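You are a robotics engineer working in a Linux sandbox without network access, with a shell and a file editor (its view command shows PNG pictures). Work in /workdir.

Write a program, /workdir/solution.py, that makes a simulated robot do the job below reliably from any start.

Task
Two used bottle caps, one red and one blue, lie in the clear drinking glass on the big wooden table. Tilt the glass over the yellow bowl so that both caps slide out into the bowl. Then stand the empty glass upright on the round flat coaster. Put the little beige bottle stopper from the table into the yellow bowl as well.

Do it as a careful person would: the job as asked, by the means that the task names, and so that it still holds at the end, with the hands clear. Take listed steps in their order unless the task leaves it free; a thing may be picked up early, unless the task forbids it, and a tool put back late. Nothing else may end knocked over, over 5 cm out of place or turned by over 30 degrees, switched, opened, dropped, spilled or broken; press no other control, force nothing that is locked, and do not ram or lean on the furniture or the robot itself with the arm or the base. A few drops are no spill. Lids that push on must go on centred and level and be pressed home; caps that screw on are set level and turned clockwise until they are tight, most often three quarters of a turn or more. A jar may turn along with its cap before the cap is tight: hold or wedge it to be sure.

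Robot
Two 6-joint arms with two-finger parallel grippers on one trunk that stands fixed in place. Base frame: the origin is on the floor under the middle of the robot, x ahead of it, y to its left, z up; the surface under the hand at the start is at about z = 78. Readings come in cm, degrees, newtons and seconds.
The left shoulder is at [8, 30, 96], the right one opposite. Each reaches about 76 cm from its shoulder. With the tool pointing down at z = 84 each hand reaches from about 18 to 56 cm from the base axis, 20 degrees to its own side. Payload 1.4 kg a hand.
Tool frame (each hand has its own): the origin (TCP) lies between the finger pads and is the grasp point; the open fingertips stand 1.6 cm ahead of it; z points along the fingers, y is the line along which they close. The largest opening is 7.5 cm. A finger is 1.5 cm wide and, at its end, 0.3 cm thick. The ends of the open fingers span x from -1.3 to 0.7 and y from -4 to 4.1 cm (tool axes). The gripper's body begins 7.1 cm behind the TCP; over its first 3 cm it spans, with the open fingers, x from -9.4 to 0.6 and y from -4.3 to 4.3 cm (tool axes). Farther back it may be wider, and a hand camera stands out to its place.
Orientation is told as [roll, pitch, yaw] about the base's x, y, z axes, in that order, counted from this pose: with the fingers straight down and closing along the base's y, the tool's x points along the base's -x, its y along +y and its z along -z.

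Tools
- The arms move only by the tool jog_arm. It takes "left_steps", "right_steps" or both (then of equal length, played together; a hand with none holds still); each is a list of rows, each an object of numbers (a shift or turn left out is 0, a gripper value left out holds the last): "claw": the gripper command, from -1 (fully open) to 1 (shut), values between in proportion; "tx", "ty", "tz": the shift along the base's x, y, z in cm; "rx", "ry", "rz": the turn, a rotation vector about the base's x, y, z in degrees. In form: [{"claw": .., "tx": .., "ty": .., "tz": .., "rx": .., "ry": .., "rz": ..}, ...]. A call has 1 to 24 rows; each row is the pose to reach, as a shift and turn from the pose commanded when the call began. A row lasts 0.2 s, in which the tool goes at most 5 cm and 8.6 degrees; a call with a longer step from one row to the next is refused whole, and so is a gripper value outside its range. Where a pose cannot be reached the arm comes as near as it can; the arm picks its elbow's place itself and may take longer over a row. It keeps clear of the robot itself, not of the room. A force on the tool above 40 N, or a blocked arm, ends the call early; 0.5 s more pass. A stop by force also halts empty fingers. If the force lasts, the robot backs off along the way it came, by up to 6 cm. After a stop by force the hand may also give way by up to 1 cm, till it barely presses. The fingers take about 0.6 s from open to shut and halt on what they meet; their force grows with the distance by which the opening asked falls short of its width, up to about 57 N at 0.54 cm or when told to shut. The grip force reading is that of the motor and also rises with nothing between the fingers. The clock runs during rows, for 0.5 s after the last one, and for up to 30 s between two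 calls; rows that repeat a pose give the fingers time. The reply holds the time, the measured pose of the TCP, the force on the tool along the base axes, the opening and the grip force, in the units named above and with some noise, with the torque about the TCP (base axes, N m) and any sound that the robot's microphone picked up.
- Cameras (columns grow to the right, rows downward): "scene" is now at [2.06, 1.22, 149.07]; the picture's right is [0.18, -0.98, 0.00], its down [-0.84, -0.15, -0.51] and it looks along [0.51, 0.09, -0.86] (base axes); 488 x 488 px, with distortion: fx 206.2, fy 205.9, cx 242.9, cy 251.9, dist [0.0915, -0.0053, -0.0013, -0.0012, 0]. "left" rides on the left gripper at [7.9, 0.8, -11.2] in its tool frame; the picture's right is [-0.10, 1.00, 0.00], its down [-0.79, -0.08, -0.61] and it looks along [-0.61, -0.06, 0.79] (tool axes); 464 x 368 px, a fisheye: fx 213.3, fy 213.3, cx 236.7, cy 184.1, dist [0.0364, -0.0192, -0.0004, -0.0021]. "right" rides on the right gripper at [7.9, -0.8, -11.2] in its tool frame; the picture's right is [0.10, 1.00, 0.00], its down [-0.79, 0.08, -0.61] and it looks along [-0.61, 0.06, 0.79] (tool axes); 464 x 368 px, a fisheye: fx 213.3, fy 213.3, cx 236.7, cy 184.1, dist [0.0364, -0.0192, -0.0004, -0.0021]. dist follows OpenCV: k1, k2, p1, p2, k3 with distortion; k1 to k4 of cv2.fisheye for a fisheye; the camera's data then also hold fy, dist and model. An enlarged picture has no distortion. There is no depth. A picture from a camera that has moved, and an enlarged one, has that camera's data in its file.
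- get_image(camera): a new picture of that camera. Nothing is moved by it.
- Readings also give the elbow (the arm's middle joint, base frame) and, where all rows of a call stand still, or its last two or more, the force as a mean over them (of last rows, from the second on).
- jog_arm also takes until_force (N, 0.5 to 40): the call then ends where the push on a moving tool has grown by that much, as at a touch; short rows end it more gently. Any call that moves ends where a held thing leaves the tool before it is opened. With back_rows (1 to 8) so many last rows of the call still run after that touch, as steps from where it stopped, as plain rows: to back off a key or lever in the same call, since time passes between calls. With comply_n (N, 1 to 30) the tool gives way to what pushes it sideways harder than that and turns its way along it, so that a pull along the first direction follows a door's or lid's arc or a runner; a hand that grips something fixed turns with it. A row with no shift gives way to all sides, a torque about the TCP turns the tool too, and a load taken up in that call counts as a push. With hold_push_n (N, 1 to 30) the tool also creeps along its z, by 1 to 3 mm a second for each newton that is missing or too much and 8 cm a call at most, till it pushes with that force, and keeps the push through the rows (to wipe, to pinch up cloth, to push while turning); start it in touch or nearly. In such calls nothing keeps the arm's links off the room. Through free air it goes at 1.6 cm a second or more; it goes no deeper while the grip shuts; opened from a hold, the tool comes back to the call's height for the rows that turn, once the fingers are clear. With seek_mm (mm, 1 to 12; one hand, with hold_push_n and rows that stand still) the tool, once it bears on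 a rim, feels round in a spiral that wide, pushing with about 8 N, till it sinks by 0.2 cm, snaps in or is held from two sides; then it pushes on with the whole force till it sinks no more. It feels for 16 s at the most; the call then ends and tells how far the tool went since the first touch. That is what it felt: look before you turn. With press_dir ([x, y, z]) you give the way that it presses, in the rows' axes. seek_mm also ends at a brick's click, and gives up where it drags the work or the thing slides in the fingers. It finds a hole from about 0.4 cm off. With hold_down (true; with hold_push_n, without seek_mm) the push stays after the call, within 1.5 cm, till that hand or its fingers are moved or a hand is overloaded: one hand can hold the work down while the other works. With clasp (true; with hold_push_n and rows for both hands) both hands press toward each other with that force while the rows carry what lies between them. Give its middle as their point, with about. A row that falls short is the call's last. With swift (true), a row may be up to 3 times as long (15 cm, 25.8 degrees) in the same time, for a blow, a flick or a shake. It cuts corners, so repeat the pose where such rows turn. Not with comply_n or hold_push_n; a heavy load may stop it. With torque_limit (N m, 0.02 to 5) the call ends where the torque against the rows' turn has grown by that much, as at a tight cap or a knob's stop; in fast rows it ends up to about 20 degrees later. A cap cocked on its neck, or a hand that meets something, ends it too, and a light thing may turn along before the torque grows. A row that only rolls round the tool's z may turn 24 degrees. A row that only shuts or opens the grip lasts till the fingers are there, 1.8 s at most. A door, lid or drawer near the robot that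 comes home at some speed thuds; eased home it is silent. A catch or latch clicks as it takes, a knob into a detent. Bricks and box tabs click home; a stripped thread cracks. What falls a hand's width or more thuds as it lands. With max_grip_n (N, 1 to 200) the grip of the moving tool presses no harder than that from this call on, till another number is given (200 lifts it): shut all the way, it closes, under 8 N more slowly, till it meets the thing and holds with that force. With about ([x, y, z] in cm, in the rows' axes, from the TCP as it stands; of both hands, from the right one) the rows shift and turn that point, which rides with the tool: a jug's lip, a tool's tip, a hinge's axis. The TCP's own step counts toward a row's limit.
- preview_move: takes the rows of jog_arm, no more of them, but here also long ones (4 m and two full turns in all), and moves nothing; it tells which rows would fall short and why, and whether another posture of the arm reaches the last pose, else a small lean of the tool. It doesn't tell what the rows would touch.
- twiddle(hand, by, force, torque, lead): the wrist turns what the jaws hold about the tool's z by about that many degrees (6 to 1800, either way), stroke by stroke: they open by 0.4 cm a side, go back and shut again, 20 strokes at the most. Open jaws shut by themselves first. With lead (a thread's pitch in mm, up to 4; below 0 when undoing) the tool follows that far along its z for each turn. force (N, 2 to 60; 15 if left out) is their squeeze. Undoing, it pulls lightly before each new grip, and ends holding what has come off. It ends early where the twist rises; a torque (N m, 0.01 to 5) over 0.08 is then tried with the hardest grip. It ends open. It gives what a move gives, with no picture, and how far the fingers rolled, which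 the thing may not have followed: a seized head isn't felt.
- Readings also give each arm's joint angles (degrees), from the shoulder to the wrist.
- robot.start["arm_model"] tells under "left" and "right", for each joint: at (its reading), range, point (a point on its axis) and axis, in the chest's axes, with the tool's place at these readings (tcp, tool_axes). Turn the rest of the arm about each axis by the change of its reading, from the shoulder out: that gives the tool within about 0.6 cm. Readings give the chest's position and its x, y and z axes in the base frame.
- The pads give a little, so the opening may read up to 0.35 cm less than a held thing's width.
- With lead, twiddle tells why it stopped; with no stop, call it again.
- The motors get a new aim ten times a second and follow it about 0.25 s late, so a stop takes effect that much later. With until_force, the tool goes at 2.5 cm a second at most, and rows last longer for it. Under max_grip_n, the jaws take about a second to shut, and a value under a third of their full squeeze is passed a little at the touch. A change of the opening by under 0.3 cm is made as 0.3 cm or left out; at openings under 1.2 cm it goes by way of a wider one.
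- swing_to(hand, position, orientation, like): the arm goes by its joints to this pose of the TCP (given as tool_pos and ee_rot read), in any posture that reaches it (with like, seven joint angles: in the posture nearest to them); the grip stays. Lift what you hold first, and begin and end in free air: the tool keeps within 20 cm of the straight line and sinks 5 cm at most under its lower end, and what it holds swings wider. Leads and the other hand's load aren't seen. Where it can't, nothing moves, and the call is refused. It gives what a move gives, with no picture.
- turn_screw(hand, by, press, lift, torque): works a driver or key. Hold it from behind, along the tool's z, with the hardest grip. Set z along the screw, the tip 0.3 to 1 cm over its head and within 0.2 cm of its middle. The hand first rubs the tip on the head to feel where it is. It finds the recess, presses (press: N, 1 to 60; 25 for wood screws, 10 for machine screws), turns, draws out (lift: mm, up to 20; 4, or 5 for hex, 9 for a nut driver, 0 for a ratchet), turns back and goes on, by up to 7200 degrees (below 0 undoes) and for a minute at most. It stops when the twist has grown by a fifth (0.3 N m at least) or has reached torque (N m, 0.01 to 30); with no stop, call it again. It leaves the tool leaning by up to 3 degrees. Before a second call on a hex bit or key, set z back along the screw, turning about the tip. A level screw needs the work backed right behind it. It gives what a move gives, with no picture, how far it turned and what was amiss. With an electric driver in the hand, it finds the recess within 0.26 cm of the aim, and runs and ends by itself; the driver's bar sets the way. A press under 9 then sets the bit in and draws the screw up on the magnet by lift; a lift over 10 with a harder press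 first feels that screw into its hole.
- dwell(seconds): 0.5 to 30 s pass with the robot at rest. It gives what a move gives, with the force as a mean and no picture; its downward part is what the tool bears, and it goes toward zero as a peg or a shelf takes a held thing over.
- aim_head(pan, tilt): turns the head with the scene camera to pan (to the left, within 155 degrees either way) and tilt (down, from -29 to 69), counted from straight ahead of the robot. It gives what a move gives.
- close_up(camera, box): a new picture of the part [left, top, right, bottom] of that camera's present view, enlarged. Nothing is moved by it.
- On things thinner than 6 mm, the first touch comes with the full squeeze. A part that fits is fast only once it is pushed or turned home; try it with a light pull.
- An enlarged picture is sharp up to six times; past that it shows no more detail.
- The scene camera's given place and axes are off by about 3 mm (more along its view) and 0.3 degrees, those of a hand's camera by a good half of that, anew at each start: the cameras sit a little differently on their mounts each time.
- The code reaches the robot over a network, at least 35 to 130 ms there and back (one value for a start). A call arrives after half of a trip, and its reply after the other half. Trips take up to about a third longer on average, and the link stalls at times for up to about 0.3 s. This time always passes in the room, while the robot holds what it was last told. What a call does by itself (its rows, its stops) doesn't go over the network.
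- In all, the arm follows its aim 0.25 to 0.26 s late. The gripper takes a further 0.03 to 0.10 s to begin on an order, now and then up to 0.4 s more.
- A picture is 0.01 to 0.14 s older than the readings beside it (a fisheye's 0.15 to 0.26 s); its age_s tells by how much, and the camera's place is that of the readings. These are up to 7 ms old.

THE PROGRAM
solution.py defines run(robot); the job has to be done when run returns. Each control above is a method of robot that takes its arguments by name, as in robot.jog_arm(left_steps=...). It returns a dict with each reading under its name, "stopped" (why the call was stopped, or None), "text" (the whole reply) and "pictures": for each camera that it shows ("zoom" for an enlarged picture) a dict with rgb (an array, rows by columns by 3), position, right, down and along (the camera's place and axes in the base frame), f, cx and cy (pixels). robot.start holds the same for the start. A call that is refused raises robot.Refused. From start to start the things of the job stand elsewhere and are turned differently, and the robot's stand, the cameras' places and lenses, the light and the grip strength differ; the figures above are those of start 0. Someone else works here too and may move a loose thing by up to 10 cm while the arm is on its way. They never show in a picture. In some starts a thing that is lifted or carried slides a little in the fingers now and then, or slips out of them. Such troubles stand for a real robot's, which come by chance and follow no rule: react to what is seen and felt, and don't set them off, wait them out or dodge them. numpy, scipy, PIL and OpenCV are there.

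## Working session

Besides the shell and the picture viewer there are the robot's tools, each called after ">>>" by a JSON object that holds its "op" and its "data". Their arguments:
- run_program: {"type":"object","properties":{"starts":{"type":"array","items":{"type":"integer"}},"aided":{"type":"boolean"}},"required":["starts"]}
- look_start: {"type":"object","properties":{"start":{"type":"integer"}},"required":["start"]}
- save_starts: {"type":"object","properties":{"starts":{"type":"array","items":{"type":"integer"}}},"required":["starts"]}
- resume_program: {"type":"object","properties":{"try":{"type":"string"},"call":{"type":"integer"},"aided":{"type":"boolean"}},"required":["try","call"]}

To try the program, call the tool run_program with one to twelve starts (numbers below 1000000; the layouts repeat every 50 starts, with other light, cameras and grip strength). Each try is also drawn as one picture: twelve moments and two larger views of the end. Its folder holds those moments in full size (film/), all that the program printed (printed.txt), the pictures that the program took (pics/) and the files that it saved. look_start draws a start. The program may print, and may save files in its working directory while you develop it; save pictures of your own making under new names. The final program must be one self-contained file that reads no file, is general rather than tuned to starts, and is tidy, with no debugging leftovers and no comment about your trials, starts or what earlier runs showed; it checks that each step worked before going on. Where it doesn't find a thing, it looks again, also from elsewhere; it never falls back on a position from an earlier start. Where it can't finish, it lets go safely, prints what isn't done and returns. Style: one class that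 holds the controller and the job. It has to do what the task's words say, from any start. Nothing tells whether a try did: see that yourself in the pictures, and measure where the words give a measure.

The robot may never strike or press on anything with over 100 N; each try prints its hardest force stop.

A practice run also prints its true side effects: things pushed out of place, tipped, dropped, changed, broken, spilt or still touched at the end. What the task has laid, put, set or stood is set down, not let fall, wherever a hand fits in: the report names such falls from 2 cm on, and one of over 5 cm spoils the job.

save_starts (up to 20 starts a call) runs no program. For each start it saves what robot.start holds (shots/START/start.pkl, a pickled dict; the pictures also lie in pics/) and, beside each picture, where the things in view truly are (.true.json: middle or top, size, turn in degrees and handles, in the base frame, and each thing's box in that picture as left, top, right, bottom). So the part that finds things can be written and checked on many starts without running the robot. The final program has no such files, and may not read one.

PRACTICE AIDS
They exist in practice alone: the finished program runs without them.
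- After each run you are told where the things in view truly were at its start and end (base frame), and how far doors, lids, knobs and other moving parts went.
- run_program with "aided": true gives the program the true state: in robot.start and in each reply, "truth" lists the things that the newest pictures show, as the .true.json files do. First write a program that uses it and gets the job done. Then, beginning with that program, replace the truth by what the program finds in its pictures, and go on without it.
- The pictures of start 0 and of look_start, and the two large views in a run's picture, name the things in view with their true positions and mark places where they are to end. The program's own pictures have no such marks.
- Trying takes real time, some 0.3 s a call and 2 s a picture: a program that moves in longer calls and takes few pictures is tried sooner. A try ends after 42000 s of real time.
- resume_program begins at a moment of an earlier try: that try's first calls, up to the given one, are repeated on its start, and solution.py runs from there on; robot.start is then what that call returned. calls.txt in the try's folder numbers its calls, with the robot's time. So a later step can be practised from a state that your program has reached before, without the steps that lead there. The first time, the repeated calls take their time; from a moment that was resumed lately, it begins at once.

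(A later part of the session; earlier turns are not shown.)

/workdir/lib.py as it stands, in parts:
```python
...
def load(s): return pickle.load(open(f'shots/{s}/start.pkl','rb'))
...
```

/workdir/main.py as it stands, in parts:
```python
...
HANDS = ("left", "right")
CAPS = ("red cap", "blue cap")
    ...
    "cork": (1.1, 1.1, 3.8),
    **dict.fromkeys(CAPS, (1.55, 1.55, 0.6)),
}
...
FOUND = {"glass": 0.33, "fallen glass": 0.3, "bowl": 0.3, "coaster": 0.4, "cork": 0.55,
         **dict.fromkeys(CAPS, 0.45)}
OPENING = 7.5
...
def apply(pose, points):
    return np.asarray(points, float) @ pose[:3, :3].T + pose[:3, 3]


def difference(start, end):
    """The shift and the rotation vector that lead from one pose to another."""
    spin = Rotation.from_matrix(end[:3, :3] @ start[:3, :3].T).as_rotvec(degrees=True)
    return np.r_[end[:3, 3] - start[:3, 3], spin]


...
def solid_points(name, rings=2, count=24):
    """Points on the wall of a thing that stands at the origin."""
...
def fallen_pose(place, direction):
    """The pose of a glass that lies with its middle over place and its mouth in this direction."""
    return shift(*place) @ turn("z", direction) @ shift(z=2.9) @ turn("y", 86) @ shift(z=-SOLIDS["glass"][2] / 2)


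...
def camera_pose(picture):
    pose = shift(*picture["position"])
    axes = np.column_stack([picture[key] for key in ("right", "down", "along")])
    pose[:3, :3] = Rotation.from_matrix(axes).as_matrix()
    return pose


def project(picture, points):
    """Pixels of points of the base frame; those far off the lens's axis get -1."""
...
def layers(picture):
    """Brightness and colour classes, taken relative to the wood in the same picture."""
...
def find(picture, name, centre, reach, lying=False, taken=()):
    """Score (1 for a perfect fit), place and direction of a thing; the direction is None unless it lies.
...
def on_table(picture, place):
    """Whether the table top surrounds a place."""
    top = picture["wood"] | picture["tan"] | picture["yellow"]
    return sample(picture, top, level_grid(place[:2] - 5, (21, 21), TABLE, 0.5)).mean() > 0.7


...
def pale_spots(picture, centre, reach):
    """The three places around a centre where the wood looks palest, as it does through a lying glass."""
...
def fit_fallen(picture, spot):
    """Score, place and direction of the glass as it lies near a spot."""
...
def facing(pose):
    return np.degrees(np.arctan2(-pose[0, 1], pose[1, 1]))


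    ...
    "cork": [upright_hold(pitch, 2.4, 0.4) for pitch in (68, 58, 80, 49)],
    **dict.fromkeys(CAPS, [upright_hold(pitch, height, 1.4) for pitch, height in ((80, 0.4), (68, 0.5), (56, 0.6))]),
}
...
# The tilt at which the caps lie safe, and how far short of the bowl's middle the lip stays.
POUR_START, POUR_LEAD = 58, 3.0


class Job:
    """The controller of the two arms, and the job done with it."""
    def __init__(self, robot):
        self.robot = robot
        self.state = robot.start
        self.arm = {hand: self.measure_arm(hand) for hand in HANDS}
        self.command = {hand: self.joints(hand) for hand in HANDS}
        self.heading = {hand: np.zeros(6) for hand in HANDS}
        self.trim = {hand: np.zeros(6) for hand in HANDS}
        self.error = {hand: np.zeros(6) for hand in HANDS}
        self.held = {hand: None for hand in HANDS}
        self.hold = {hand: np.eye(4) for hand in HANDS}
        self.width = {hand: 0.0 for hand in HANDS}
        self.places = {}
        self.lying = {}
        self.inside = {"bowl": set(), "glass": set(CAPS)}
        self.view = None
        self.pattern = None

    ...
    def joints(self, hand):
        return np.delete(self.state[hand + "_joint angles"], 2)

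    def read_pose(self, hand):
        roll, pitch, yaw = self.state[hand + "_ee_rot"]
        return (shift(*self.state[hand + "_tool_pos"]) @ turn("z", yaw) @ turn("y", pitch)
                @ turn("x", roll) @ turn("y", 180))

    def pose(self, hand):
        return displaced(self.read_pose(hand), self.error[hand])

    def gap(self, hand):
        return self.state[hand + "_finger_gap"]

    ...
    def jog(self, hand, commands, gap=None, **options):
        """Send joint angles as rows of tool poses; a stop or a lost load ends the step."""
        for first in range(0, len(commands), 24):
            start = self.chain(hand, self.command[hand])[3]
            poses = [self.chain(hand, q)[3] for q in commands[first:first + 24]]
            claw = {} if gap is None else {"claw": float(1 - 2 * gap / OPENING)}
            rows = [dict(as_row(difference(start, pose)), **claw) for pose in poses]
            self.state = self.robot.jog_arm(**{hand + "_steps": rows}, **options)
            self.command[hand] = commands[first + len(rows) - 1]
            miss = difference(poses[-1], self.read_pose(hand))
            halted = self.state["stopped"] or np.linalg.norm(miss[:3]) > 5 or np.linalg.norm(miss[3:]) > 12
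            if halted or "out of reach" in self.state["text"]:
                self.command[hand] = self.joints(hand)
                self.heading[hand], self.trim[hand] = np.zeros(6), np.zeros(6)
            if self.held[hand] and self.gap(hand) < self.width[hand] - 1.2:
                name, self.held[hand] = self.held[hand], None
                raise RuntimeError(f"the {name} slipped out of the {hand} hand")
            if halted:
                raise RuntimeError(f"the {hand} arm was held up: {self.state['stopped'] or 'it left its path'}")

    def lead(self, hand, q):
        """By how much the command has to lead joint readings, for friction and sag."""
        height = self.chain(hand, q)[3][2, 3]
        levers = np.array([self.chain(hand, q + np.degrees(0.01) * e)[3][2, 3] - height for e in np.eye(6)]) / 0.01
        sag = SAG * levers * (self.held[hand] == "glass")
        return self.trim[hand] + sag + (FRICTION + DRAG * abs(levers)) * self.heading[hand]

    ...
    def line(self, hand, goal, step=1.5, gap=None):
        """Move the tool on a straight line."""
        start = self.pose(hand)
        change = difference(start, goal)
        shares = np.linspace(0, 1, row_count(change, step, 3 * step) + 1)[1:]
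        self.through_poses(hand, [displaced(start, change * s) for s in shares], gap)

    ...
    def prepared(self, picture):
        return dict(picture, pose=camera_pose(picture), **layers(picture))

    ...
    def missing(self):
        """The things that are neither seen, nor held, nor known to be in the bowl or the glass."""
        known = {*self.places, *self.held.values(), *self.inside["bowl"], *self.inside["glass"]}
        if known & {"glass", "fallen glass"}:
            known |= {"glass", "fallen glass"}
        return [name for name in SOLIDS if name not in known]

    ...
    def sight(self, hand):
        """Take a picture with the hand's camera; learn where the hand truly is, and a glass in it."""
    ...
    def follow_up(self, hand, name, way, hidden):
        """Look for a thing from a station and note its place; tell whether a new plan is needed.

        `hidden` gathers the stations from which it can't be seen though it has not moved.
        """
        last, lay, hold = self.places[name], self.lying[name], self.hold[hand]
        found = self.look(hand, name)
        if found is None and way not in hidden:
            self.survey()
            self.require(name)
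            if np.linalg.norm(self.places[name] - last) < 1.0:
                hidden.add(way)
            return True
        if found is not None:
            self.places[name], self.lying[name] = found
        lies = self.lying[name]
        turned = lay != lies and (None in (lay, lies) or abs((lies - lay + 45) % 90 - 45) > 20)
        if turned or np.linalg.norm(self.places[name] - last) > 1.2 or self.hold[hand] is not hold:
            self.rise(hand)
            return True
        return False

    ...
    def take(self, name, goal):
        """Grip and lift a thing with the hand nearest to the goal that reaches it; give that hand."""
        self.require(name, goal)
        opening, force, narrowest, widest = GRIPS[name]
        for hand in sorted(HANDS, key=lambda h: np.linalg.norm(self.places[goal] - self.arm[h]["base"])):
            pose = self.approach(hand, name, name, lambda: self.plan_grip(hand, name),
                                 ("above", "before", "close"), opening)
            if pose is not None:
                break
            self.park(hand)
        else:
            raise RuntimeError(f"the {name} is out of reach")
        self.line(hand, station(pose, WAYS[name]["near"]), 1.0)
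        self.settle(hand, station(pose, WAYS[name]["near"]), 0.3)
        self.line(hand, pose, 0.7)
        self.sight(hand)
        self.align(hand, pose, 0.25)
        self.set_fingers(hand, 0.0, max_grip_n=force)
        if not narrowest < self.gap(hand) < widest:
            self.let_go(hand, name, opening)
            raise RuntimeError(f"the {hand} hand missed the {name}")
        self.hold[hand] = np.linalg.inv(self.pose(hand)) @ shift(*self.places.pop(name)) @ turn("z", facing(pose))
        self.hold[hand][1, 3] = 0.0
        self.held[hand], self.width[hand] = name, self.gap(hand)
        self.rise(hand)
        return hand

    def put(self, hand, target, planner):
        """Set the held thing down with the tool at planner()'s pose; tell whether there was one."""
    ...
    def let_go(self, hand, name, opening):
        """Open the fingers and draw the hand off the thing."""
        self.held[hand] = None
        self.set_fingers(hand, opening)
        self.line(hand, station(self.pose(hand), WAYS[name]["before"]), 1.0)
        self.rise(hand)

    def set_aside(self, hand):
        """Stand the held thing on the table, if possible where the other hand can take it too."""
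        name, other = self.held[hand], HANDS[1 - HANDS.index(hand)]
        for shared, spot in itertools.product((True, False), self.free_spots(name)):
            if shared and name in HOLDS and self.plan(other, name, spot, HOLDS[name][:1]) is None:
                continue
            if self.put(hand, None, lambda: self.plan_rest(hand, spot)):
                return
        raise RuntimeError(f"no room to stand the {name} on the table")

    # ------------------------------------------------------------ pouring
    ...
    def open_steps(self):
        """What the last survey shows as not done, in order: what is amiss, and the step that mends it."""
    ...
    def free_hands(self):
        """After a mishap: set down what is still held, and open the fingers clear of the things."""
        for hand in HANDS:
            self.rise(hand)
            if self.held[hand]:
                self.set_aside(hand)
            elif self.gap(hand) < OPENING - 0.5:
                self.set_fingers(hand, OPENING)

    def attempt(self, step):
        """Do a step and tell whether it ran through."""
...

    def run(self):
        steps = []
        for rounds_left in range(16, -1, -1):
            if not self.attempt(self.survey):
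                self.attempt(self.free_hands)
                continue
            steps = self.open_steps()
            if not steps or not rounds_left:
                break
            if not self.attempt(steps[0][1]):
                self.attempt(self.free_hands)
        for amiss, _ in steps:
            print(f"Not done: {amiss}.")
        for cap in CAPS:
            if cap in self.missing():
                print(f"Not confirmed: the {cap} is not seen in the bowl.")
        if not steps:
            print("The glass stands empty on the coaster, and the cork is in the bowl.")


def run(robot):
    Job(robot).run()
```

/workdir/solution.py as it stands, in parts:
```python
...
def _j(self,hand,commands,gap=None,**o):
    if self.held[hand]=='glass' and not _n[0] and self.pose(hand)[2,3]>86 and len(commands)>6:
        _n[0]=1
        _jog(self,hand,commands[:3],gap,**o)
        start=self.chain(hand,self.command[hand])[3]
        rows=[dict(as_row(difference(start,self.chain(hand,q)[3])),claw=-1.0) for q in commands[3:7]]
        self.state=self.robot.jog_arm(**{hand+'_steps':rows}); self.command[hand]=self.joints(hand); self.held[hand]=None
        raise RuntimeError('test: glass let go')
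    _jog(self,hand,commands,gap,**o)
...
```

```bash
cd /workdir && grep -v "sight\|glass_slide\|look \|truth\|>> approach" runs/016_start163/trace.txt | cut -c1-230 | sed -n 5,62p; echo; grep -B7 -A2 "free_hands" runs/016_start165/trace.txt | cut -c1-200 | sed -n 11,40p
```

```text
11    glass_is_at pic [51.0, -0.09, 78.0] -> True 
20    align left P[50.54, -0.07, 82.47] 0.25 -> None [-0.1, -0.01, -0.12, 0.18, 0.15, -0.06]
22 >> pour left
24    plan_pour left 116 -> (30,80) 
26 !! jog_arm None ['heard: thud']
26 >> free_hands
26 >> survey
31 >> search
43    survey -> None {fallen glass:[46.1, -7.25, 78.0],bowl:[57.35, 30.85, 78.0],coaster:[43.96, -32.0, 78.0],cork:[43.91, 0.04, 78.0],red cap:[41.54, -12.44, 78.0],blue cap:[42.76, -15.84, 78.0]}{'bowl': set(), 'glass': set()}{'f
43    glass_on_coaster -> False 
43 >> take fallen glass fallen glass
54    align right P[45.51, -8.23, 81.38] 0.25 -> None [-0.13, -0.1, 0.11, 0.14, -0.22, 0.26]
56 >> set_aside right
56 >> put right None fn
62    align right P[53.0, -3.39, 86.48] 0.30 -> None [0.01, -0.11, -0.04, -0.06, 0.63, 0.17]
73    touch_down right P[53.0, -3.39, 83.98] 2.50 -> None [0.19, 0.1, -0.16, 0.39, -0.54, 0.07]
73 >> let_go right glass 7.18
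76 >> survey
82 >> search
94    survey -> None {glass:[53.28, -2.9, 78.0],bowl:[57.35, 30.85, 78.0],coaster:[43.96, -32.0, 78.0],cork:[43.92, 0.05, 78.0],red cap:[41.45, -12.5, 78.0],blue cap:[42.75, -15.83, 78.0]}{'bowl': set(), 'glass': set()}{}
94    glass_on_coaster -> False 
94 >> take red cap glass
104    align right P[41.68, -12.87, 79.78] 0.25 -> None [0.17, 0.03, 0.05, 0.14, -0.2, -0.13]
106 !! jog_arm stopped in row 4 (right hand): the held thing left the tool; the commanded pose is now the measured one []
106 >> free_hands
108 >> survey
113 >> search
125    survey -> None {glass:[53.28, -2.9, 78.0],bowl:[57.35, 30.85, 78.0],coaster:[43.95, -32.0, 78.0],cork:[43.91, 0.05, 78.0],red cap:[41.24, -12.46, 78.0],blue cap:[42.77, -15.85, 78.0]}{'bowl': set(), 'glass': set()}{}
125    glass_on_coaster -> False 
125 >> take red cap glass
135    align right P[41.33, -12.69, 79.78] 0.25 -> None [0.04, 0.02, 0.15, 0.27, -0.14, -0.01]
137 !! jog_arm stopped in row 3 (right hand): the held thing left the tool; the commanded pose is now the measured one []
137 >> free_hands
139 >> survey
144 >> search
147 !! jog_arm None ['left hand out of reach, approached as far as the arm can: row 1 (row 1: joint 4 at its end (1 is at the shoulder); short by 0.3 cm and 0.0 degrees)']
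147 >> free_hands
147 >> survey
151 >> search
163    survey -> None {glass:[53.28, -2.9, 78.0],bowl:[57.35, 30.85, 78.0],coaster:[43.96, -32.0, 78.0],cork:[43.92, 0.05, 78.0],red cap:[41.29, -12.44, 78.0],blue cap:[42.77, -15.85, 78.0]}{'bowl': set(), 'glass': set()}{}
163    glass_on_coaster -> False 
163 >> take red cap glass
173    align right P[41.51, -12.79, 79.78] 0.25 -> None [0.07, -0.0, 0.07, 0.14, -0.37, 0.11]
175 !! jog_arm stopped in row 4 (right hand): the held thing left the tool; the commanded pose is now the measured one []
175 >> free_hands
177 >> survey
182 >> search
194    survey -> None {glass:[53.28, -2.9, 78.0],bowl:[57.36, 30.85, 78.0],coaster:[43.95, -32.0, 78.0],cork:[43.92, 0.05, 78.0],red cap:[40.86, -12.39, 78.0],blue cap:[42.79, -15.83, 78.0]}{'bowl': set(), 'glass': set()}{}
194    glass_on_coaster -> False 
194 >> take red cap glass
204    align right P[41.12, -12.73, 79.78] 0.25 -> None [0.09, -0.05, 0.15, 0.03, -0.41, 0.15]
206 !! jog_arm stopped in row 3 (right hand): the held thing left the tool; the commanded pose is now the measured one []
206 >> free_hands
208 >> survey
213 >> search
225    survey -> None {glass:[53.28, -2.9, 78.0],bowl:[57.35, 30.85, 78.0],coaster:[43.95, -32.0, 78.0],cork:[43.92, 0.05, 78.0],red cap:[40.93, -12.29, 78.0],blue cap:[42.81, -15.86, 78.0]}{'bowl': set(), 'glass': set()}{}
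225    glass_on_coaster -> False 
225 >> take red cap glass

--
86    sight right -> pic True [-0.41, 0.15, -0.11, -1.32, -0.42, -1.26] gap 7.49
86    look right fallen glass -> ([47.15, -2.75, 78.0],164.00) 
88    sight right -> pic True [-0.3, -0.06, -0.1, -1.37, -0.3, -1.59] gap 7.49
88    look right fallen glass -> ([47.15, -2.6, 78.0],164.00) 
90    sight right -> pic True [-0.32, -0.09, -0.12, -1.32, -0.37, -1.55] gap 7.49
90    look right fallen glass -> ([47.1, -2.75, 78.0],164.00) 
93    sight right -> pic True [-0.31, -0.11, 0.08, -1.21, -0.42, -1.6] gap 7.49
94 >> free_hands
95 >> survey
97    truth ribbed glass [48.6, -4.5, 80.9] 87
97    truth cork [52.2, -15.8, 79.9] 0
97 >> free_hands
97 >> survey
101 >> search
```

```bash
cd /workdir && python - <<'EOF'
import pickle
from main import *
from PIL import Image
log=pickle.load(open('runs/016_start162/log.pkl','rb'))
p=[r['pictures']['zoom'] for n,r,st in log if n=='close_up']
J=Job.__new__(Job); ims=[]
for q in p[-2:]:
    q=J.prepared(q); c=np.array([50.5,-20.8,78]); print(find(q,'blue cap',c,5),find(q,'blue cap',np.array([52.,0,78]),32))
    px=project(q,c); 
    ims.append(cv2.resize(cv2.getRectSubPix(q['rgb'],(60,60),tuple(map(float,px))),(300,300),interpolation=cv2.INTER_CUBIC))
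    ims.append(cv2.resize(cv2.getRectSubPix(np.dstack([np.uint8(q[k])*255 for k in('red','wood','blue')]),(60,60),tuple(map(float,px))),(300,300),interpolation=cv2.INTER_NEAREST))
    u,v=px.astype(int); print(q['rgb'][v-1:v+2,u-1:u+2].reshape(-1,3).mean(0))
Image.fromarray(np.hstack(ims)).save('v/m0.png')
EOF
```

```text
(0.30911076068878174, array([ 50.87509417, -20.93828894,  78.        ]), None) (0.3065355122089386, array([ 50.86975626, -20.93751942,  78.        ]), None)
[ 54.22222222  98.22222222 145.44444444]
(0.28070294857025146, array([ 50.91004944, -20.93386319,  78.        ]), None) (0.2745906710624695, array([ 50.90446557, -20.93534673,  78.        ]), None)
[ 58.         100.88888889 146.88888889]
```

View /workdir/v/m0.png

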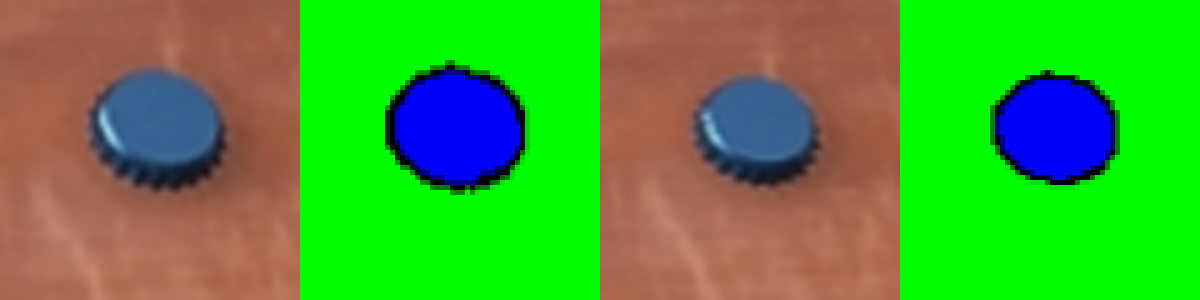

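```bash
cd /workdir && cat > t49.py <<'EOF'
import sys,pickle,types
from main import *
np.set_printoptions(linewidth=200,suppress=True,precision=1)
d,a,b,h=sys.argv[1],int(sys.argv[2]),int(sys.argv[3]),sys.argv[4]
log=pickle.load(open(f'runs/{d}/log.pkl','rb'))
for k in range(a,b):
    n,r,st=log[k]
    if n=='jog_arm' and h+'_steps' in r['args']:
        rows=r['args'][h+'_steps']; print(k,r['time'],len(rows),np.array(list(rows[-1].values())),'pos',r[h+'_tool_pos'],'q',np.delete(r[h+'_joint angles'],2),'F',r[h+'_ft_force'],[l for l in r['text'].split('\n') if 'reach' in l or 'posture' in l or 'heard' in l])
EOF
python t49.py 016_start165 84 99 right; python t49.py 016_start163 137 150 left
```

```text
85 192.0 23 [  0.4  -3.8   2.  -12.   21.9  96.6  -1. ] pos [46.07, -5.56, 91.31] q [ 32.8  52.3  43.2  80.1  82.4 -50.1] F [-6.7, -3.3, -0.8] []
87 196.8 3 [ 1.4  1.9 -2.   1.7 -1.3 -0.1] pos [47.64, -3.98, 89.54] q [ 33.1  57.6  37.3  78.8  81.8 -49.8] F [-8.9, -5.5, -1.3] []
89 202.1 3 [-0.2  1.2 -2.3 -0.4  0.5  0.3] pos [47.47, -2.75, 87.45] q [ 34.3  59.6  38.3  75.9  81.7 -48.7] F [-3.9, -2.0, 0.2] []
91 207.4 3 [ 0.2 -0.1 -0.3  0.4 -1.4 -0.1] pos [47.49, -2.77, 85.92] q [ 34.3  59.2  42.5  72.2  81.8 -48.7] F [0.5, -0.2, -0.7] []
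92 209.6 8 [-0.3 -0.2 -5.7 -0.8  1.2 -0. ] pos [47.45, -2.75, 85.71] q [ 34.4  56.1  48.9  67.1  81.9 -48.6] F [4.9, 3.4, 17.5] []
94 212.2 7 [-0.   0.  -0.2 -0.1  0.   0.1] pos [47.44, -2.76, 85.72] q [ 34.4  55.6  49.9  66.3  81.9 -48.4] F [-4.0, -4.3, 14.0] []
95 213.6 4 [-0.1 -0.1  2.2 -0.4  0.5 -0.1] pos [47.46, -2.78, 85.78] q [ 34.4  57.4  46.3  69.1  82.  -48.3] F [-4.2, -4.1, 7.6] []
96 215.0 4 [ 0.  -0.  -0.1 -0.6  0.9 -0. ] pos [47.46, -2.78, 85.74] q [ 34.4  58.3  44.6  70.5  82.  -48.2] F [-6.6, -5.4, 7.5] []
97 220.4 24 [  -8.7  -48.5   29.2   18.4  -42.2 -110.2] pos [38.69, -51.41, 111.84] q [-34.2  -2.3  85.1  50.2  87.2  -2.2] F [3.0, -2.2, 2.6] []
98 222.2 6 [-1.1 -0.9  5.6 -1.5 -1.9 -4.9] pos [37.32, -52.14, 117.71] q [-35.5  -0.4  70.2  60.   89.5   0.1] F [-2.3, 2.3, -4.0] []
145 282.9 15 [ 11.6 -22.2 -16.7 -10.7  35.1 -34. ] pos [49.37, 30.18, 102.07] q [-0.3 38.8 42.  85.1 89.8  0. ] F [-5.6, -0.1, -2.9] []
147 284.9 11 [ -4.1 -18.2   0.6  -0.3  -1.2 -25. ] pos [49.61, 29.94, 102.15] q [ 0.  41.  37.8 87.5 89.8  0. ] F [-11.5, 0.2, -6.7] ['left hand out of reach, approached as far as the arm can: row 1 (row 1: joint 4 at its end (1 is at the shoulder); short by 0.3 cm and 0.0 degrees)']
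148 288.4 15 [-12.2  22.3  15.6  11.6 -35.6  34.2] pos [37.61, 52.07, 117.12] q [-34.9   0.2  70.6  60.   90.1   0.2] F [2.1, 1.9, 3.0] []
```

```bash
cd /workdir && cat > t50.py <<'EOF'
import sys,pickle,types
from main import *
from PIL import Image
d=sys.argv[1]; log=pickle.load(open(f'runs/{d}/log.pkl','rb')); J=Job(types.SimpleNamespace(start=log[0][1])); ims=[]
for k in map(int,sys.argv[2].split(',')):
    n,r,st=log[k]; j=log[k+1][1]['job']; J.state=st; J.error=j['error']; p=J.prepared(r['pictures'][n]); p['pose']=J.pose(n)@np.linalg.inv(J.read_pose(n))@p['pose']
    s,place,dr=find(p,'fallen glass',j['places']['fallen glass'],12); print(k,s,place,dr,j['places']['fallen glass'],facing(J.pose(n)),[(t['centre']) for t in r['truth'] if 'glass' in t['name']])
    im=p['rgb'].copy()
    for u,v in project(p,apply(fallen_pose(place,dr),solid_points('glass',2,24))): cv2.circle(im,(int(u+.5),int(v+.5)),1,(0,255,0),-1)
    ims.append(im[::-1,::-1])
Image.fromarray(np.hstack(ims)).save('v/m0.png')
EOF
python t50.py 016_start165 86,90,93; grep -n "survey ->\|take \|align" runs/016_start165/trace.txt | cut -c1-170 | head -12
```

```text
86 0.3301984559362515 [47.25 -2.75 78.  ] 164.0 [47.15 -2.75 78.  ] 81.94174082997867 [[47.5, -2.6, 80.9]]
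90 0.35751003564860767 [47.1  -2.75 78.  ] 164.0 [47.1  -2.75 78.  ] 81.98557911999558 [[47.5, -2.6, 80.9]]
93 0.4112744289913024 [47.2  -2.75 78.  ] 164.0 [47.1  -2.75 78.  ] 81.9022100876289 [[47.5, -2.6, 80.9]]
6:7    survey -> None {glass:[55.61, -4.96, 78.0],bowl:[63.55, 28.72, 78.0],coaster:[67.97, -20.5, 78.0],cork:[47.88, -9.77, 78.0]}{'bowl': set(), 'glass': {'red cap', 'b
8:7 >> take glass bowl
17:21    align left P[55.31, -4.68, 82.47] 0.25 -> None [-0.09, -0.11, -0.09, -0.14, -0.07, 0.34]
38:50    survey -> None {fallen glass:[47.25, -2.65, 78.0],bowl:[63.55, 28.72, 78.0],coaster:[67.98, -20.49, 78.0],cork:[47.87, -9.77, 78.0],red cap:[43.26, -1.5, 78.0]}{
40:50 >> take fallen glass fallen glass
54:77    survey -> None {fallen glass:[47.4, -2.7, 78.0],bowl:[63.54, 28.72, 78.0],coaster:[67.97, -20.5, 78.0],cork:[47.88, -9.77, 78.0],red cap:[43.26, -1.5, 78.0]}{'bo
81:119    survey -> None {fallen glass:[48.35, -4.5, 78.0],bowl:[63.55, 28.72, 78.0],coaster:[67.97, -20.5, 78.0],cork:[52.01, -15.77, 78.0],red cap:[44.74, -3.65, 78.0]}
83:119 >> take fallen glass fallen glass
92:132    align right P[47.42, -4.38, 81.38] 0.25 -> None [-0.15, -0.12, -0.08, 0.05, 0.08, 0.06]
103:140    align right P[52.79, 3.11, 86.4] 0.30 -> None [-0.19, 0.03, -0.09, 0.05, 0.29, 0.03]
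121:176    survey -> None {glass:[53.05, 3.02, 78.0],bowl:[63.55, 28.71, 78.0],coaster:[67.97, -20.5, 78.0],cork:[52.0, -15.76, 78.0]}{'bowl': set(), 'glass': {'red cap'}
123:176 >> take glass bowl
```

View /workdir/v/m0.png

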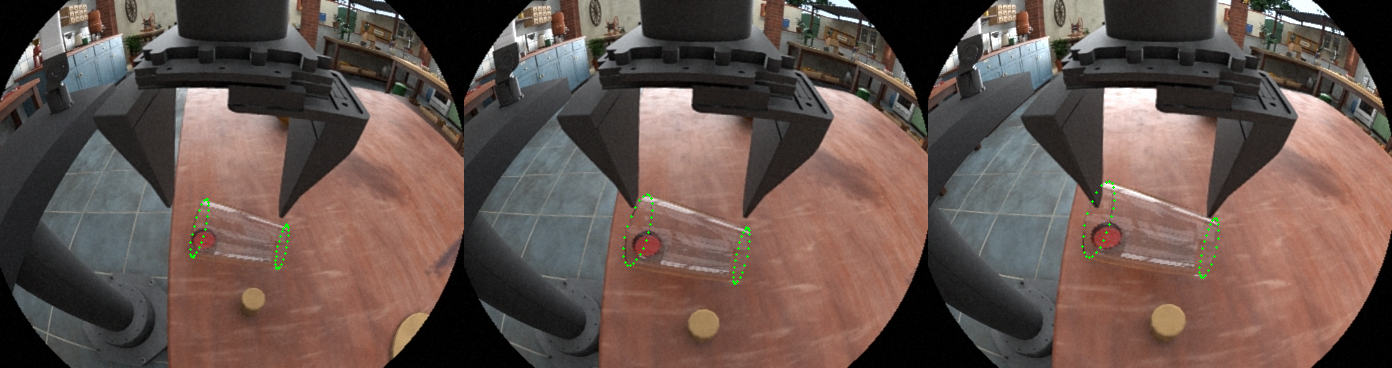

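```bash
cd /workdir && cat > ed.py <<'EOF'
s=open('main.py').read()
def rep(a,b):
    global s
    assert s.count(a)==1,(s.count(a),a)
    s=s.replace(a,b)
def between(a,b,new):
    global s
    assert s.count(a)==1,(s.count(a),a)
    i=s.index(a); j=s.index(b,i)
    s=s[:i]+new+s[j:]
def save(): open('main.py','w').write(s)
EOF
cat > edit10.py <<'EOF'
exec(open('ed.py').read())
rep('''(1.55, 1.55, 0.6)''','''(1.42, 1.42, 0.6)''')
rep('''**dict.fromkeys(CAPS, 0.45)}''','''**dict.fromkeys(CAPS, 0.4)}''')
rep('''((80, 0.4), (68, 0.5), (56, 0.6))''','''((80, 0.1), (68, 0.2), (56, 0.3))''')
between('''            miss = difference(poses[-1], self.read_pose(hand))
''','    def lead(','''            if self.state["stopped"] or "out of reach" in self.state["text"]:
                for halted in HANDS if self.state["stopped"] else [hand]:
                    self.command[halted] = self.joints(halted)
                    self.heading[halted], self.trim[halted] = np.zeros(6), np.zeros(6)
            if self.held[hand] and self.gap(hand) < self.width[hand] - 1.2:
                name, self.held[hand] = self.held[hand], None
                raise RuntimeError(f"the {name} slipped out of the {hand} hand")
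            miss = difference(poses[-1], self.read_pose(hand))
            if self.state["stopped"] or np.linalg.norm(miss[:3]) > 5 or np.linalg.norm(miss[3:]) > 12:
                raise RuntimeError(f"the {hand} arm was held up: {self.state['stopped'] or 'it left its path'}")

''')
rep('''        turned = lay != lies and (None in (lay, lies) or abs((lies - lay + 45) % 90 - 45) > 20)
''','''        half, play = (180, 7) if name == "fallen glass" else (45, 20)
        turned = lay != lies and (None in (lay, lies) or abs((lies - lay + half) % (2 * half) - half) > play)
''')
rep('''        self.line(hand, pose, 0.7)
        self.sight(hand)
''','''        self.line(hand, pose, 0.7)
        if np.linalg.norm(difference(self.pose(hand), pose)[:3]) > 1.8:
            self.let_go(hand, name, opening)
            raise RuntimeError(f"something is in the {hand} hand's way to the {name}")
        self.sight(hand)
''')
save()
EOF
python edit10.py && python - <<'EOF'
import pickle,glob,types
import main
from main import *
J=Job.__new__(Job); out={}
for d in sorted(glob.glob('runs/014_*')+glob.glob('runs/016_*')):
    log=pickle.load(open(d+'/log.pkl','rb')); seen=set(); off=None
    for n,r,st in log:
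        if n=='close_up' and len(seen)<2:
            for t in r['truth']:
                if 'cap' in t['name'] and abs(t['centre'][2]-78.3)<0.15 and tuple(t['centre']) not in seen:
                    q=J.prepared(r['pictures']['zoom']); c=np.r_[t['centre'][:2],78]
                    if abs(project(q,c)-244).max()>215: continue
                    seen.add(tuple(t['centre'])); out.setdefault('on',[]).append(max((round(find(q,k,c,4)[0],2),k[0]) for k in CAPS))
print(sorted(out['on']))
worst=[]
for d in sorted(glob.glob('runs/011_*')+glob.glob('runs/010_*')):
    log=pickle.load(open(d+'/log.pkl','rb')); b=[r['job']['places']['bowl'] for n,r,st in log if 'bowl' in r.get('job',{}).get('places',{})][-1]
    for (n,r,st),y in zip([l for l in log if l[0]=='close_up'][-3:],(32,0,-32)):
        q=J.prepared(r['pictures']['zoom'])
        for k in CAPS:
            s,p,_=find(q,k,np.array([52.,y,78]),32,taken=[(b,6.5)])
            if on_table(q,p) and np.linalg.norm(p-b)>6.5: worst.append((round(s,2),k[0],d[5:]))
print(sorted(worst)[-6:])
EOF
```

```text
[(0.37, 'b'), (0.5, 'b'), (0.51, 'b'), (0.56, 'b'), (0.56, 'b'), (0.76, 'b'), (0.8, 'r'), (0.83, 'r'), (0.84, 'r'), (0.85, 'r'), (0.85, 'r'), (0.85, 'r')]
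[]
```

```bash
cd /workdir && cat > edit11.py <<'EOF'
exec(open('ed.py').read())
rep('''**dict.fromkeys(CAPS, 0.4)}''','''**dict.fromkeys(CAPS, 0.3)}''')
rep('''        self.width = {hand: 0.0 for hand in HANDS}
''','''        self.width = {hand: 0.0 for hand in HANDS}
        self.gripped_at = {}
''')
rep('''        self.held[hand], self.width[hand] = name, self.gap(hand)
''','''        self.held[hand], self.width[hand], self.gripped_at[hand] = name, self.gap(hand), pose
''')
rep('''        """Stand the held thing on the table, if possible where the other hand can take it too."""
''','''        """Put the held thing on the table: where the other hand can take it too, anywhere, or where it was."""
''')
rep('''        raise RuntimeError(f"no room to stand the {name} on the table")
''','''        self.put(hand, None, lambda: self.gripped_at[hand])
''')
rep('''        """After a mishap: set down what is still held, and open the fingers clear of the things."""''',
'''        """Set down what is still held, and open the fingers clear of the things."""''')
between('    def run(self):','def run(robot):','''    def run(self):
        """Survey the table, do the first open step, and so on until none is left."""
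        for rounds_left in range(ROUNDS, -1, -1):
            self.attempt(self.free_hands)
            if self.attempt(self.survey) and not any(self.held.values()):
                steps = self.open_steps()
                if not steps:
                    break
                if rounds_left:
                    self.attempt(steps[0][1])
        amiss = [text for text, _ in self.open_steps()]
        amiss += [f"the {cap} is not seen in the bowl" for cap in CAPS if cap in self.missing()]
        if amiss:
            print(f"Not done: {'; '.join(amiss)}.")
        else:
            print("Done: the caps and the cork are in the bowl, and the glass stands on the coaster.")


''')
rep('''POUR_START, POUR_LEAD = 58, 3.0
''','''POUR_START, POUR_LEAD = 58, 3.0
# How many steps are tried in all.
ROUNDS = 16
''')
save()
EOF
python edit11.py && sed -i "s/self.pose(hand)\[2,3\]>86 and len(commands)>6/len(commands)>6/; s/commands\[:3\],gap/commands[:4],gap/; s/commands\[3:7\]/commands[4:8]/" scen_drop.py && cat > scen_drop.py <<'EOF'

_jog=Job.jog; _n=[0]
def _j(self,hand,commands,gap=None,**o):
    if self.held[hand]=='glass' and not _n[0]:
        _n[0]=1
        _jog(self,hand,commands[:5],gap,**o)
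        r=np.random.default_rng(int(abs(self.places['bowl'][1])*100)); a=r.uniform(-1,1)
        rows=[dict(tx=0.6*k*np.cos(3*a),ty=0.6*k*np.sin(3*a),rx=-5*k*np.sin(3*a),ry=5*k*np.cos(3*a),**({'claw':-1.0} if k>3 else {})) for k in range(1,6)]
        rows+=[dict(rows[-1],tz=4*k) for k in(0,1,2)]
        self.state=self.robot.jog_arm(**{hand+'_steps':rows}); self.command[hand]=self.joints(hand); self.held[hand]=None
        raise RuntimeError('test: glass let go')
    _jog(self,hand,commands,gap,**o)
Job.jog=_j
EOF
cat main.py scen_drop.py devwrap.py > solution.py
```

```text
(no output)
```

>>> {"op": "run_program", "data": {"starts": [168,169,170,171,172,173,174,175], "aided": true}}

```text
start 168: the program ran to its end; ended at 330 s after 122 calls; force stops 0; side effects: glass tipped; glass was dropped, not set down; picture: runs/017_start168/film.png
truly, at the start (base frame, cm): ribbed glass middle [46.0, 5.0, 82.7], turned 90.0 degrees; enamel bowl middle [60.7, 18.7, 81.1], turned 20.0 degrees; cork coaster middle [54.4, -14.1, 78.3], turned -113.0 degrees; cork middle [38.3, 12.9, 79.9], turned 30.0 degrees; bread cloth middle [76.1, -46.9, 86.2], its own corners [[102.3, -56.4, 78.1], [83.9, -22.1, 78.1], [51.1, -36.7, 78.1], [68.3, -71.3, 78.1]], 56% lying open; bread basket middle [76.0, -47.0, 82.6], turned 90.0 degrees
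truly, at the end (base frame, cm): ribbed glass middle [38.8, 6.7, 80.9], turned 78.0 degrees; enamel bowl middle [60.7, 18.7, 81.1], turned 20.0 degrees; used crown cap middle [34.9, 14.5, 78.3], turned 82.0 degrees; cork coaster middle [54.4, -14.1, 78.3], turned -113.0 degrees; cork middle [38.3, 12.9, 79.9], turned 30.0 degrees
Mishap: test: glass let go
Mishap: the fallen glass is out of reach
Mishap: the fallen glass is out of reach
Mishap: the fallen glass is out of reach
Mishap: the fallen glass is out of reach
Mishap: the fallen glass is out of reach
Mishap: the fallen glass is out of reach
Mishap: the fallen glass is out of reach
Mishap: the fallen glass is out of reach
Mishap: the fallen glass is out of reach
Mishap: the fallen glass is out of reach
Mishap: the fallen glass is out of reach
Mishap: the fallen glass is out of reach
Mishap: the fallen glass is out of reach
Mishap: the fallen glass is out of reach
Mishap: the fallen glass is out of reach
Not done: the glass lies on its side; the red cap lies on the table; the blue cap lies on the table; the glass does not stand on the coaster; the cork is not in the bowl.

start 169: the program ran to its end; ended at 380 s after 228 calls; force stops 0; side effects: none; picture: runs/017_start169/film.png
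truly, at the start (base frame, cm): ribbed glass middle [51.0, 5.0, 82.7], turned 90.0 degrees; enamel bowl middle [59.5, 37.7, 81.1], turned -153.0 degrees; cork coaster middle [57.9, -10.0, 78.3], turned -37.0 degrees; cork middle [43.8, 26.6, 79.9], turned 0.0 degrees; bread cloth middle [81.1, -46.9, 86.2], its own corners [[107.3, -56.4, 78.1], [88.9, -22.1, 78.1], [56.1, -36.7, 78.1], [73.3, -71.3, 78.1]], 56% lying open; bread basket middle [81.0, -47.0, 82.6], turned 90.0 degrees
truly, at the end (base frame, cm): ribbed glass middle [58.1, -10.2, 83.3], turned 158.0 degrees; enamel bowl middle [59.5, 37.7, 81.1], turned -153.0 degrees; used crown cap middle [59.1, 36.0, 78.7], turned 124.0 degrees; used crown cap middle [61.1, 39.7, 78.7], turned -139.0 degrees; cork coaster middle [57.9, -10.0, 78.3], turned -37.0 degrees; cork middle [57.9, 39.8, 79.5], turned 139.0 degrees
Mishap: test: glass let go
Done: the caps and the cork are in the bowl, and the glass stands on the coaster.

start 170: the program ran to its end; ended at 1078 s after 364 calls; force stops 0; side effects: glass tipped; picture: runs/017_start170/film.png
truly, at the start (base frame, cm): ribbed glass middle [56.0, -5.0, 82.7], turned 90.0 degrees; enamel bowl middle [67.7, 27.0, 81.1], turned 9.0 degrees; cork coaster middle [52.2, -35.0, 78.3], turned -8.0 degrees; cork middle [48.3, 14.6, 79.9], turned 82.0 degrees
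truly, at the end (base frame, cm): ribbed glass middle [64.1, -8.7, 80.9], turned 52.0 degrees; enamel bowl middle [67.7, 27.0, 81.1], turned 9.0 degrees; used crown cap middle [64.7, -15.0, 78.3], turned -86.0 degrees; cork coaster middle [52.2, -35.0, 78.3], turned -8.0 degrees; cork middle [48.3, 14.6, 79.9], turned 82.0 degrees
Mishap: test: glass let go
Mishap: the fallen glass is out of reach
Mishap: not found: glass
Mishap: not found: glass
Mishap: not found: glass
Mishap: not found: glass
Mishap: not found: glass
Mishap: not found: glass
Mishap: not found: glass
Mishap: not found: glass
Mishap: not found: glass
Mishap: not found: glass
Mishap: not found: glass
Mishap: not found: glass
Mishap: the fallen glass is out of reach
Mishap: not found: glass
Not done: the blue cap lies on the table; the glass does not stand on the coaster; the cork is not in the bowl; the red cap is not seen in the bowl.

start 171: the program ran to its end; ended at 178 s after 116 calls; force stops 0; side effects: none; picture: runs/017_start171/film.png
truly, at the start (base frame, cm): ribbed glass middle [56.0, 0.0, 82.7], turned 90.0 degrees; enamel bowl middle [67.8, 24.5, 81.1], turned 10.0 degrees; cork coaster middle [55.5, -15.7, 78.3], turned 171.0 degrees; cork middle [48.6, 15.2, 79.9], turned -64.0 degrees
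truly, at the end (base frame, cm): ribbed glass middle [55.8, -15.9, 83.3], turned 92.0 degrees; enamel bowl middle [67.8, 24.5, 81.1], turned 10.0 degrees; used crown cap middle [67.6, 22.2, 78.7], turned -69.0 degrees; used crown cap middle [68.3, 26.6, 78.7], turned 30.0 degrees; cork coaster middle [55.5, -15.7, 78.3], turned 171.0 degrees; cork middle [69.7, 24.2, 80.3], turned -51.0 degrees
Mishap: test: glass let go
Done: the caps and the cork are in the bowl, and the glass stands on the coaster.

start 172: the program ran to its end; ended at 1091 s after 362 calls; force stops 0; side effects: glass tipped; picture: runs/017_start172/film.png
truly, at the start (base frame, cm): ribbed glass middle [51.0, 0.0, 82.7], turned 90.0 degrees; enamel bowl middle [43.1, 23.5, 81.1], turned 150.0 degrees; cork coaster middle [60.5, -13.0, 78.3], turned 78.0 degrees; cork middle [47.5, 6.3, 79.9], turned 150.0 degrees
truly, at the end (base frame, cm): ribbed glass middle [55.6, 5.1, 80.9], turned 133.0 degrees; enamel bowl middle [43.1, 23.5, 81.1], turned 150.0 degrees; cork coaster middle [60.5, -13.0, 78.3], turned 78.0 degrees; cork middle [47.5, 6.3, 79.9], turned 150.0 degrees
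Mishap: test: glass let go
Mishap: not found: glass
Mishap: not found: glass
Mishap: not found: glass
Mishap: not found: glass
Mishap: not found: glass
Mishap: not found: glass
Mishap: not found: glass
Mishap: not found: glass
Mishap: not found: glass
Mishap: not found: glass
Mishap: not found: glass
Mishap: not found: glass
Mishap: not found: glass
Mishap: not found: glass
Mishap: not found: glass
Not done: the caps are not poured out; the glass does not stand on the coaster; the cork is not in the bowl.

start 173: the program ran to its end; ended at 185 s after 122 calls; force stops 0; side effects: none; picture: runs/017_start173/film.png
truly, at the start (base frame, cm): ribbed glass middle [46.0, 5.0, 82.7], turned 90.0 degrees; enamel bowl middle [57.6, 29.6, 81.1], turned -50.0 degrees; cork coaster middle [41.8, -11.0, 78.3], turned -20.0 degrees; cork middle [37.9, 10.2, 79.9], turned -123.0 degrees; bread cloth middle [76.1, -46.9, 86.2], its own corners [[102.3, -56.4, 78.1], [83.9, -22.1, 78.1], [51.1, -36.7, 78.1], [68.3, -71.3, 78.1]], 56% lying open; bread basket middle [76.0, -47.0, 82.6], turned 90.0 degrees
truly, at the end (base frame, cm): ribbed glass middle [42.4, -11.2, 83.3], turned 38.0 degrees; enamel bowl middle [57.6, 29.6, 81.1], turned -50.0 degrees; used crown cap middle [56.4, 27.2, 78.7], turned 172.0 degrees; used crown cap middle [57.3, 30.1, 78.7], turned 73.0 degrees; cork coaster middle [41.8, -11.0, 78.3], turned -20.0 degrees; cork middle [57.9, 29.7, 80.9], turned -55.0 degrees
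Mishap: test: glass let go
Done: the caps and the cork are in the bowl, and the glass stands on the coaster.

start 174: the program ran to its end; ended at 181 s after 117 calls; force stops 0; side effects: none; picture: runs/017_start174/film.png
truly, at the start (base frame, cm): ribbed glass middle [46.0, 0.0, 82.7], turned 90.0 degrees; enamel bowl middle [42.5, 24.3, 81.1], turned -101.0 degrees; cork coaster middle [37.9, -18.5, 78.3], turned 2.0 degrees; cork middle [41.5, 13.2, 79.9], turned 5.0 degrees; bread cloth middle [76.1, -51.9, 86.2], its own corners [[102.3, -61.4, 78.1], [83.9, -27.1, 78.1], [51.1, -41.7, 78.1], [68.3, -76.3, 78.1]], 56% lying open; bread basket middle [76.0, -52.0, 82.6], turned 90.0 degrees
truly, at the end (base frame, cm): ribbed glass middle [38.2, -19.4, 83.3], turned 38.0 degrees; enamel bowl middle [42.5, 24.3, 81.1], turned -101.0 degrees; used crown cap middle [43.0, 22.8, 78.7], turned 98.0 degrees; used crown cap middle [39.8, 24.2, 78.7], turned 116.0 degrees; cork coaster middle [37.9, -18.5, 78.3], turned 2.0 degrees; cork middle [42.6, 23.8, 80.9], turned 92.0 degrees
Mishap: test: glass let go
Done: the caps and the cork are in the bowl, and the glass stands on the coaster.

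start 175: the program ran to its end; ended at 220 s after 150 calls; force stops 0; side effects: none; picture: runs/017_start175/film.png
truly, at the start (base frame, cm): ribbed glass middle [46.0, -5.0, 82.7], turned 90.0 degrees; enamel bowl middle [46.6, 16.4, 81.1], turned -107.0 degrees; cork coaster middle [56.2, -23.3, 78.3], turned -143.0 degrees; cork middle [37.6, -1.7, 79.9], turned 6.0 degrees
truly, at the end (base frame, cm): ribbed glass middle [56.7, -23.5, 83.3], turned 74.0 degrees; enamel bowl middle [46.6, 16.4, 81.1], turned -107.0 degrees; used crown cap middle [45.5, 16.3, 78.7], turned 54.0 degrees; used crown cap middle [48.3, 16.0, 78.7], turned 127.0 degrees; cork coaster middle [56.2, -23.3, 78.3], turned -143.0 degrees; cork middle [46.6, 16.3, 80.9], turned 33.0 degrees
Mishap: test: glass let go
Done: the caps and the cork are in the bowl, and the glass stands on the coaster.
```

```bash
cd /workdir && grep -h "survey ->" runs/017_start168/trace.txt runs/017_start170/trace.txt | sed -n '2p;19p' | cut -c1-420; grep -c "fallen" runs/017_start1{69,71,73,74,75}/trace.txt; cat > t51.py <<'EOF'
import sys,pickle,glob
from main import *
from PIL import Image
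out=[];ims=[]; J=Job.__new__(Job)
for d in sorted(glob.glob('runs/01[467]_*')):
    log=pickle.load(open(d+'/log.pkl','rb')); T={};off=None; pics=[]; hands=[]; c=None
    for k,(n,r,st) in enumerate(log):
        for t in r.get('truth',[]):
            if 'glass' in t['name']: T=t
        if off is None and 'glass' in r.get('job',{}).get('places',{}): off=np.r_[r['job']['places']['glass'][:2]-T['centre'][:2],0]
        if n=='close_up' and T['tilt']>45 and len(pics)<3: pics.append(r['pictures']['zoom']); c=T['centre']+off
    if len(pics)<3: continue
    pics=[dict(p,pose=camera_pose(p)) for p in pics[:3]]
    out.append(dict(tag=d,pics=pics,c=c,start=log[0][1]))
    if d[5:8]=='017':
        px=[project(p,c) for p in pics]; k=int(np.argmin([abs(q-244).max() for q in px]))
        ims.append(cv2.resize(cv2.getRectSubPix(pics[k]['rgb'],(170,170),tuple(map(float,px[k]))),(340,340),interpolation=cv2.INTER_CUBIC))
pickle.dump(out,open('lying.pkl','wb')); print(len(out))
Image.fromarray(np.hstack(ims)).save('v/m0.png')
EOF
python t51.py; cat > t52.py <<'EOF'
import pickle,sys
from main import *
from multiprocessing import Pool
data=pickle.load(open('lying.pkl','rb'))
def one(D):
    o=[]
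    for p,y in zip(D['pics'],(32,0,-32)):
        p.update(layers(p))
        for i,spot in enumerate(pale_spots(p,np.array([52.,y,78]),32)):
            s,pl,a=fit_fallen(p,spot); o.append((s,np.linalg.norm(spot[:2]-D['c'][:2]),np.linalg.norm(pl[:2]-D['c'][:2]),a,on_table(p,pl)))
    o.sort(reverse=True)
    return D['tag'][5:]+' '+' | '.join('s%.2f d%.1f e%.1f a%d'%x[:4] for x in [x for x in o if x[4]][:3])+'  nearest spot %.1f'%min(x[1] for x in o)
if __name__=='__main__':
    cv2.setNumThreads(1)
    with Pool() as pool: print('\n'.join(pool.map(one,data)))
EOF
python t52.py
```

```text
32    survey -> None {fallen glass:[39.15, 6.55, 78.0],bowl:[61.03, 18.65, 78.0],coaster:[54.87, -14.13, 78.0],cork:[38.65, 12.86, 78.0],blue cap:[35.32, 14.38, 78.0],red cap:[40.45, 5.37, 78.0]}{'bowl': set(), 'glass': set()}{'fallen glass': np.float64(166.0)}
49    survey -> None {fallen glass:[64.5, -8.05, 78.0],bowl:[68.17, 27.68, 78.0],coaster:[52.27, -34.41, 78.0],cork:[48.57, 15.27, 78.0],blue cap:[64.99, -14.49, 78.0]}{'bowl': set(), 'glass': set()}{'fallen glass': np.float64(-40.0)}
runs/017_start169/trace.txt:10
runs/017_start171/trace.txt:0
runs/017_start173/trace.txt:0
runs/017_start174/trace.txt:0
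runs/017_start175/trace.txt:0
22
014_start150 s0.31 d0.9 e0.6 a-72 | s0.21 d4.1 e5.6 a-84 | s0.21 d28.8 e30.1 a-82  nearest spot 0.7
014_start151 s0.44 d0.1 e0.2 a-150 | s0.20 d5.0 e5.4 a156 | s0.19 d15.7 e14.5 a-86  nearest spot 0.1
014_start152 s0.41 d0.3 e0.1 a150 | s0.23 d71.9 e72.8 a-12 | s0.21 d65.2 e64.9 a-150  nearest spot 0.3
014_start153 s0.43 d2.0 e0.2 a-108 | s0.20 d3.2 e4.6 a-92 | s0.17 d15.1 e16.5 a-92  nearest spot 2.0
014_start154 s0.39 d0.9 e0.1 a134 | s0.28 d23.9 e23.6 a-84 | s0.26 d23.9 e23.6 a-84  nearest spot 0.9
014_start155 s0.33 d0.6 e0.1 a90 | s0.25 d31.9 e31.2 a-84 | s0.24 d31.9 e31.2 a-84  nearest spot 0.6
014_start156 s0.36 d0.7 e0.3 a122 | s0.32 d0.7 e0.1 a122 | s0.22 d5.0 e7.3 a-162  nearest spot 0.7
014_start158 s0.37 d0.5 e0.1 a80 | s0.26 d58.6 e57.3 a12 | s0.24 d63.0 e63.7 a-12  nearest spot 0.5
014_start160 s0.43 d0.6 e0.2 a130 | s0.31 d0.6 e0.2 a130 | s0.23 d27.9 e27.0 a-84  nearest spot 0.6
014_start162 s0.61 d1.3 e0.1 a-100 | s0.26 d14.4 e14.0 a-84 | s0.24 d4.5 e2.8 a98  nearest spot 1.3
014_start163 s0.36 d1.5 e0.3 a164 | s0.23 d20.2 e19.5 a-84 | s0.14 d30.2 e29.1 a-110  nearest spot 1.5
014_start164 s0.37 d1.2 e0.1 a136 | s0.36 d1.2 e0.1 a136 | s0.21 d12.0 e10.5 a94  nearest spot 1.2
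016_start162 s0.36 d1.0 e0.1 a-112 | s0.26 d14.3 e13.8 a-84 | s0.20 d4.9 e3.2 a-112  nearest spot 1.0
016_start163 s0.47 d0.9 e0.1 a-128 | s0.21 d4.2 e5.1 a-92 | s0.17 d16.7 e15.2 a-172  nearest spot 0.9
016_start164 s0.39 d0.4 e0.2 a-178 | s0.18 d17.4 e16.3 a92 | s0.16 d23.1 e24.4 a-6  nearest spot 0.4
016_start165 s0.34 d0.6 e0.2 a162 | s0.27 d68.1 e66.4 a10 | s0.24 d75.2 e75.6 a-10  nearest spot 0.6
016_start166 s0.38 d0.5 e0.1 a164 | s0.27 d4.6 e5.9 a-94 | s0.25 d73.1 e72.9 a4  nearest spot 0.5
016_start167 s0.40 d1.9 e0.4 a-166 | s0.20 d22.6 e21.0 a-98 | s0.18 d43.1 e43.6 a-84  nearest spot 0.9
017_start168 s0.41 d1.7 e0.1 a166 | s0.19 d30.1 e31.0 a-98 | s0.17 d21.1 e22.4 a-4  nearest spot 1.6
017_start169 s0.38 d0.6 e0.1 a154 | s0.18 d20.8 e19.1 a-100 | s0.18 d20.7 e19.1 a-98  nearest spot 0.4
017_start170 s0.31 d0.4 e0.2 a-40 | s0.26 d74.8 e75.7 a-180 | s0.21 d72.5 e71.9 a-178  nearest spot 0.4
017_start172 s0.27 d2.9 e1.0 a-148 | s0.18 d29.0 e29.6 a-174 | s0.15 d37.3 e37.7 a108  nearest spot 2.9
```

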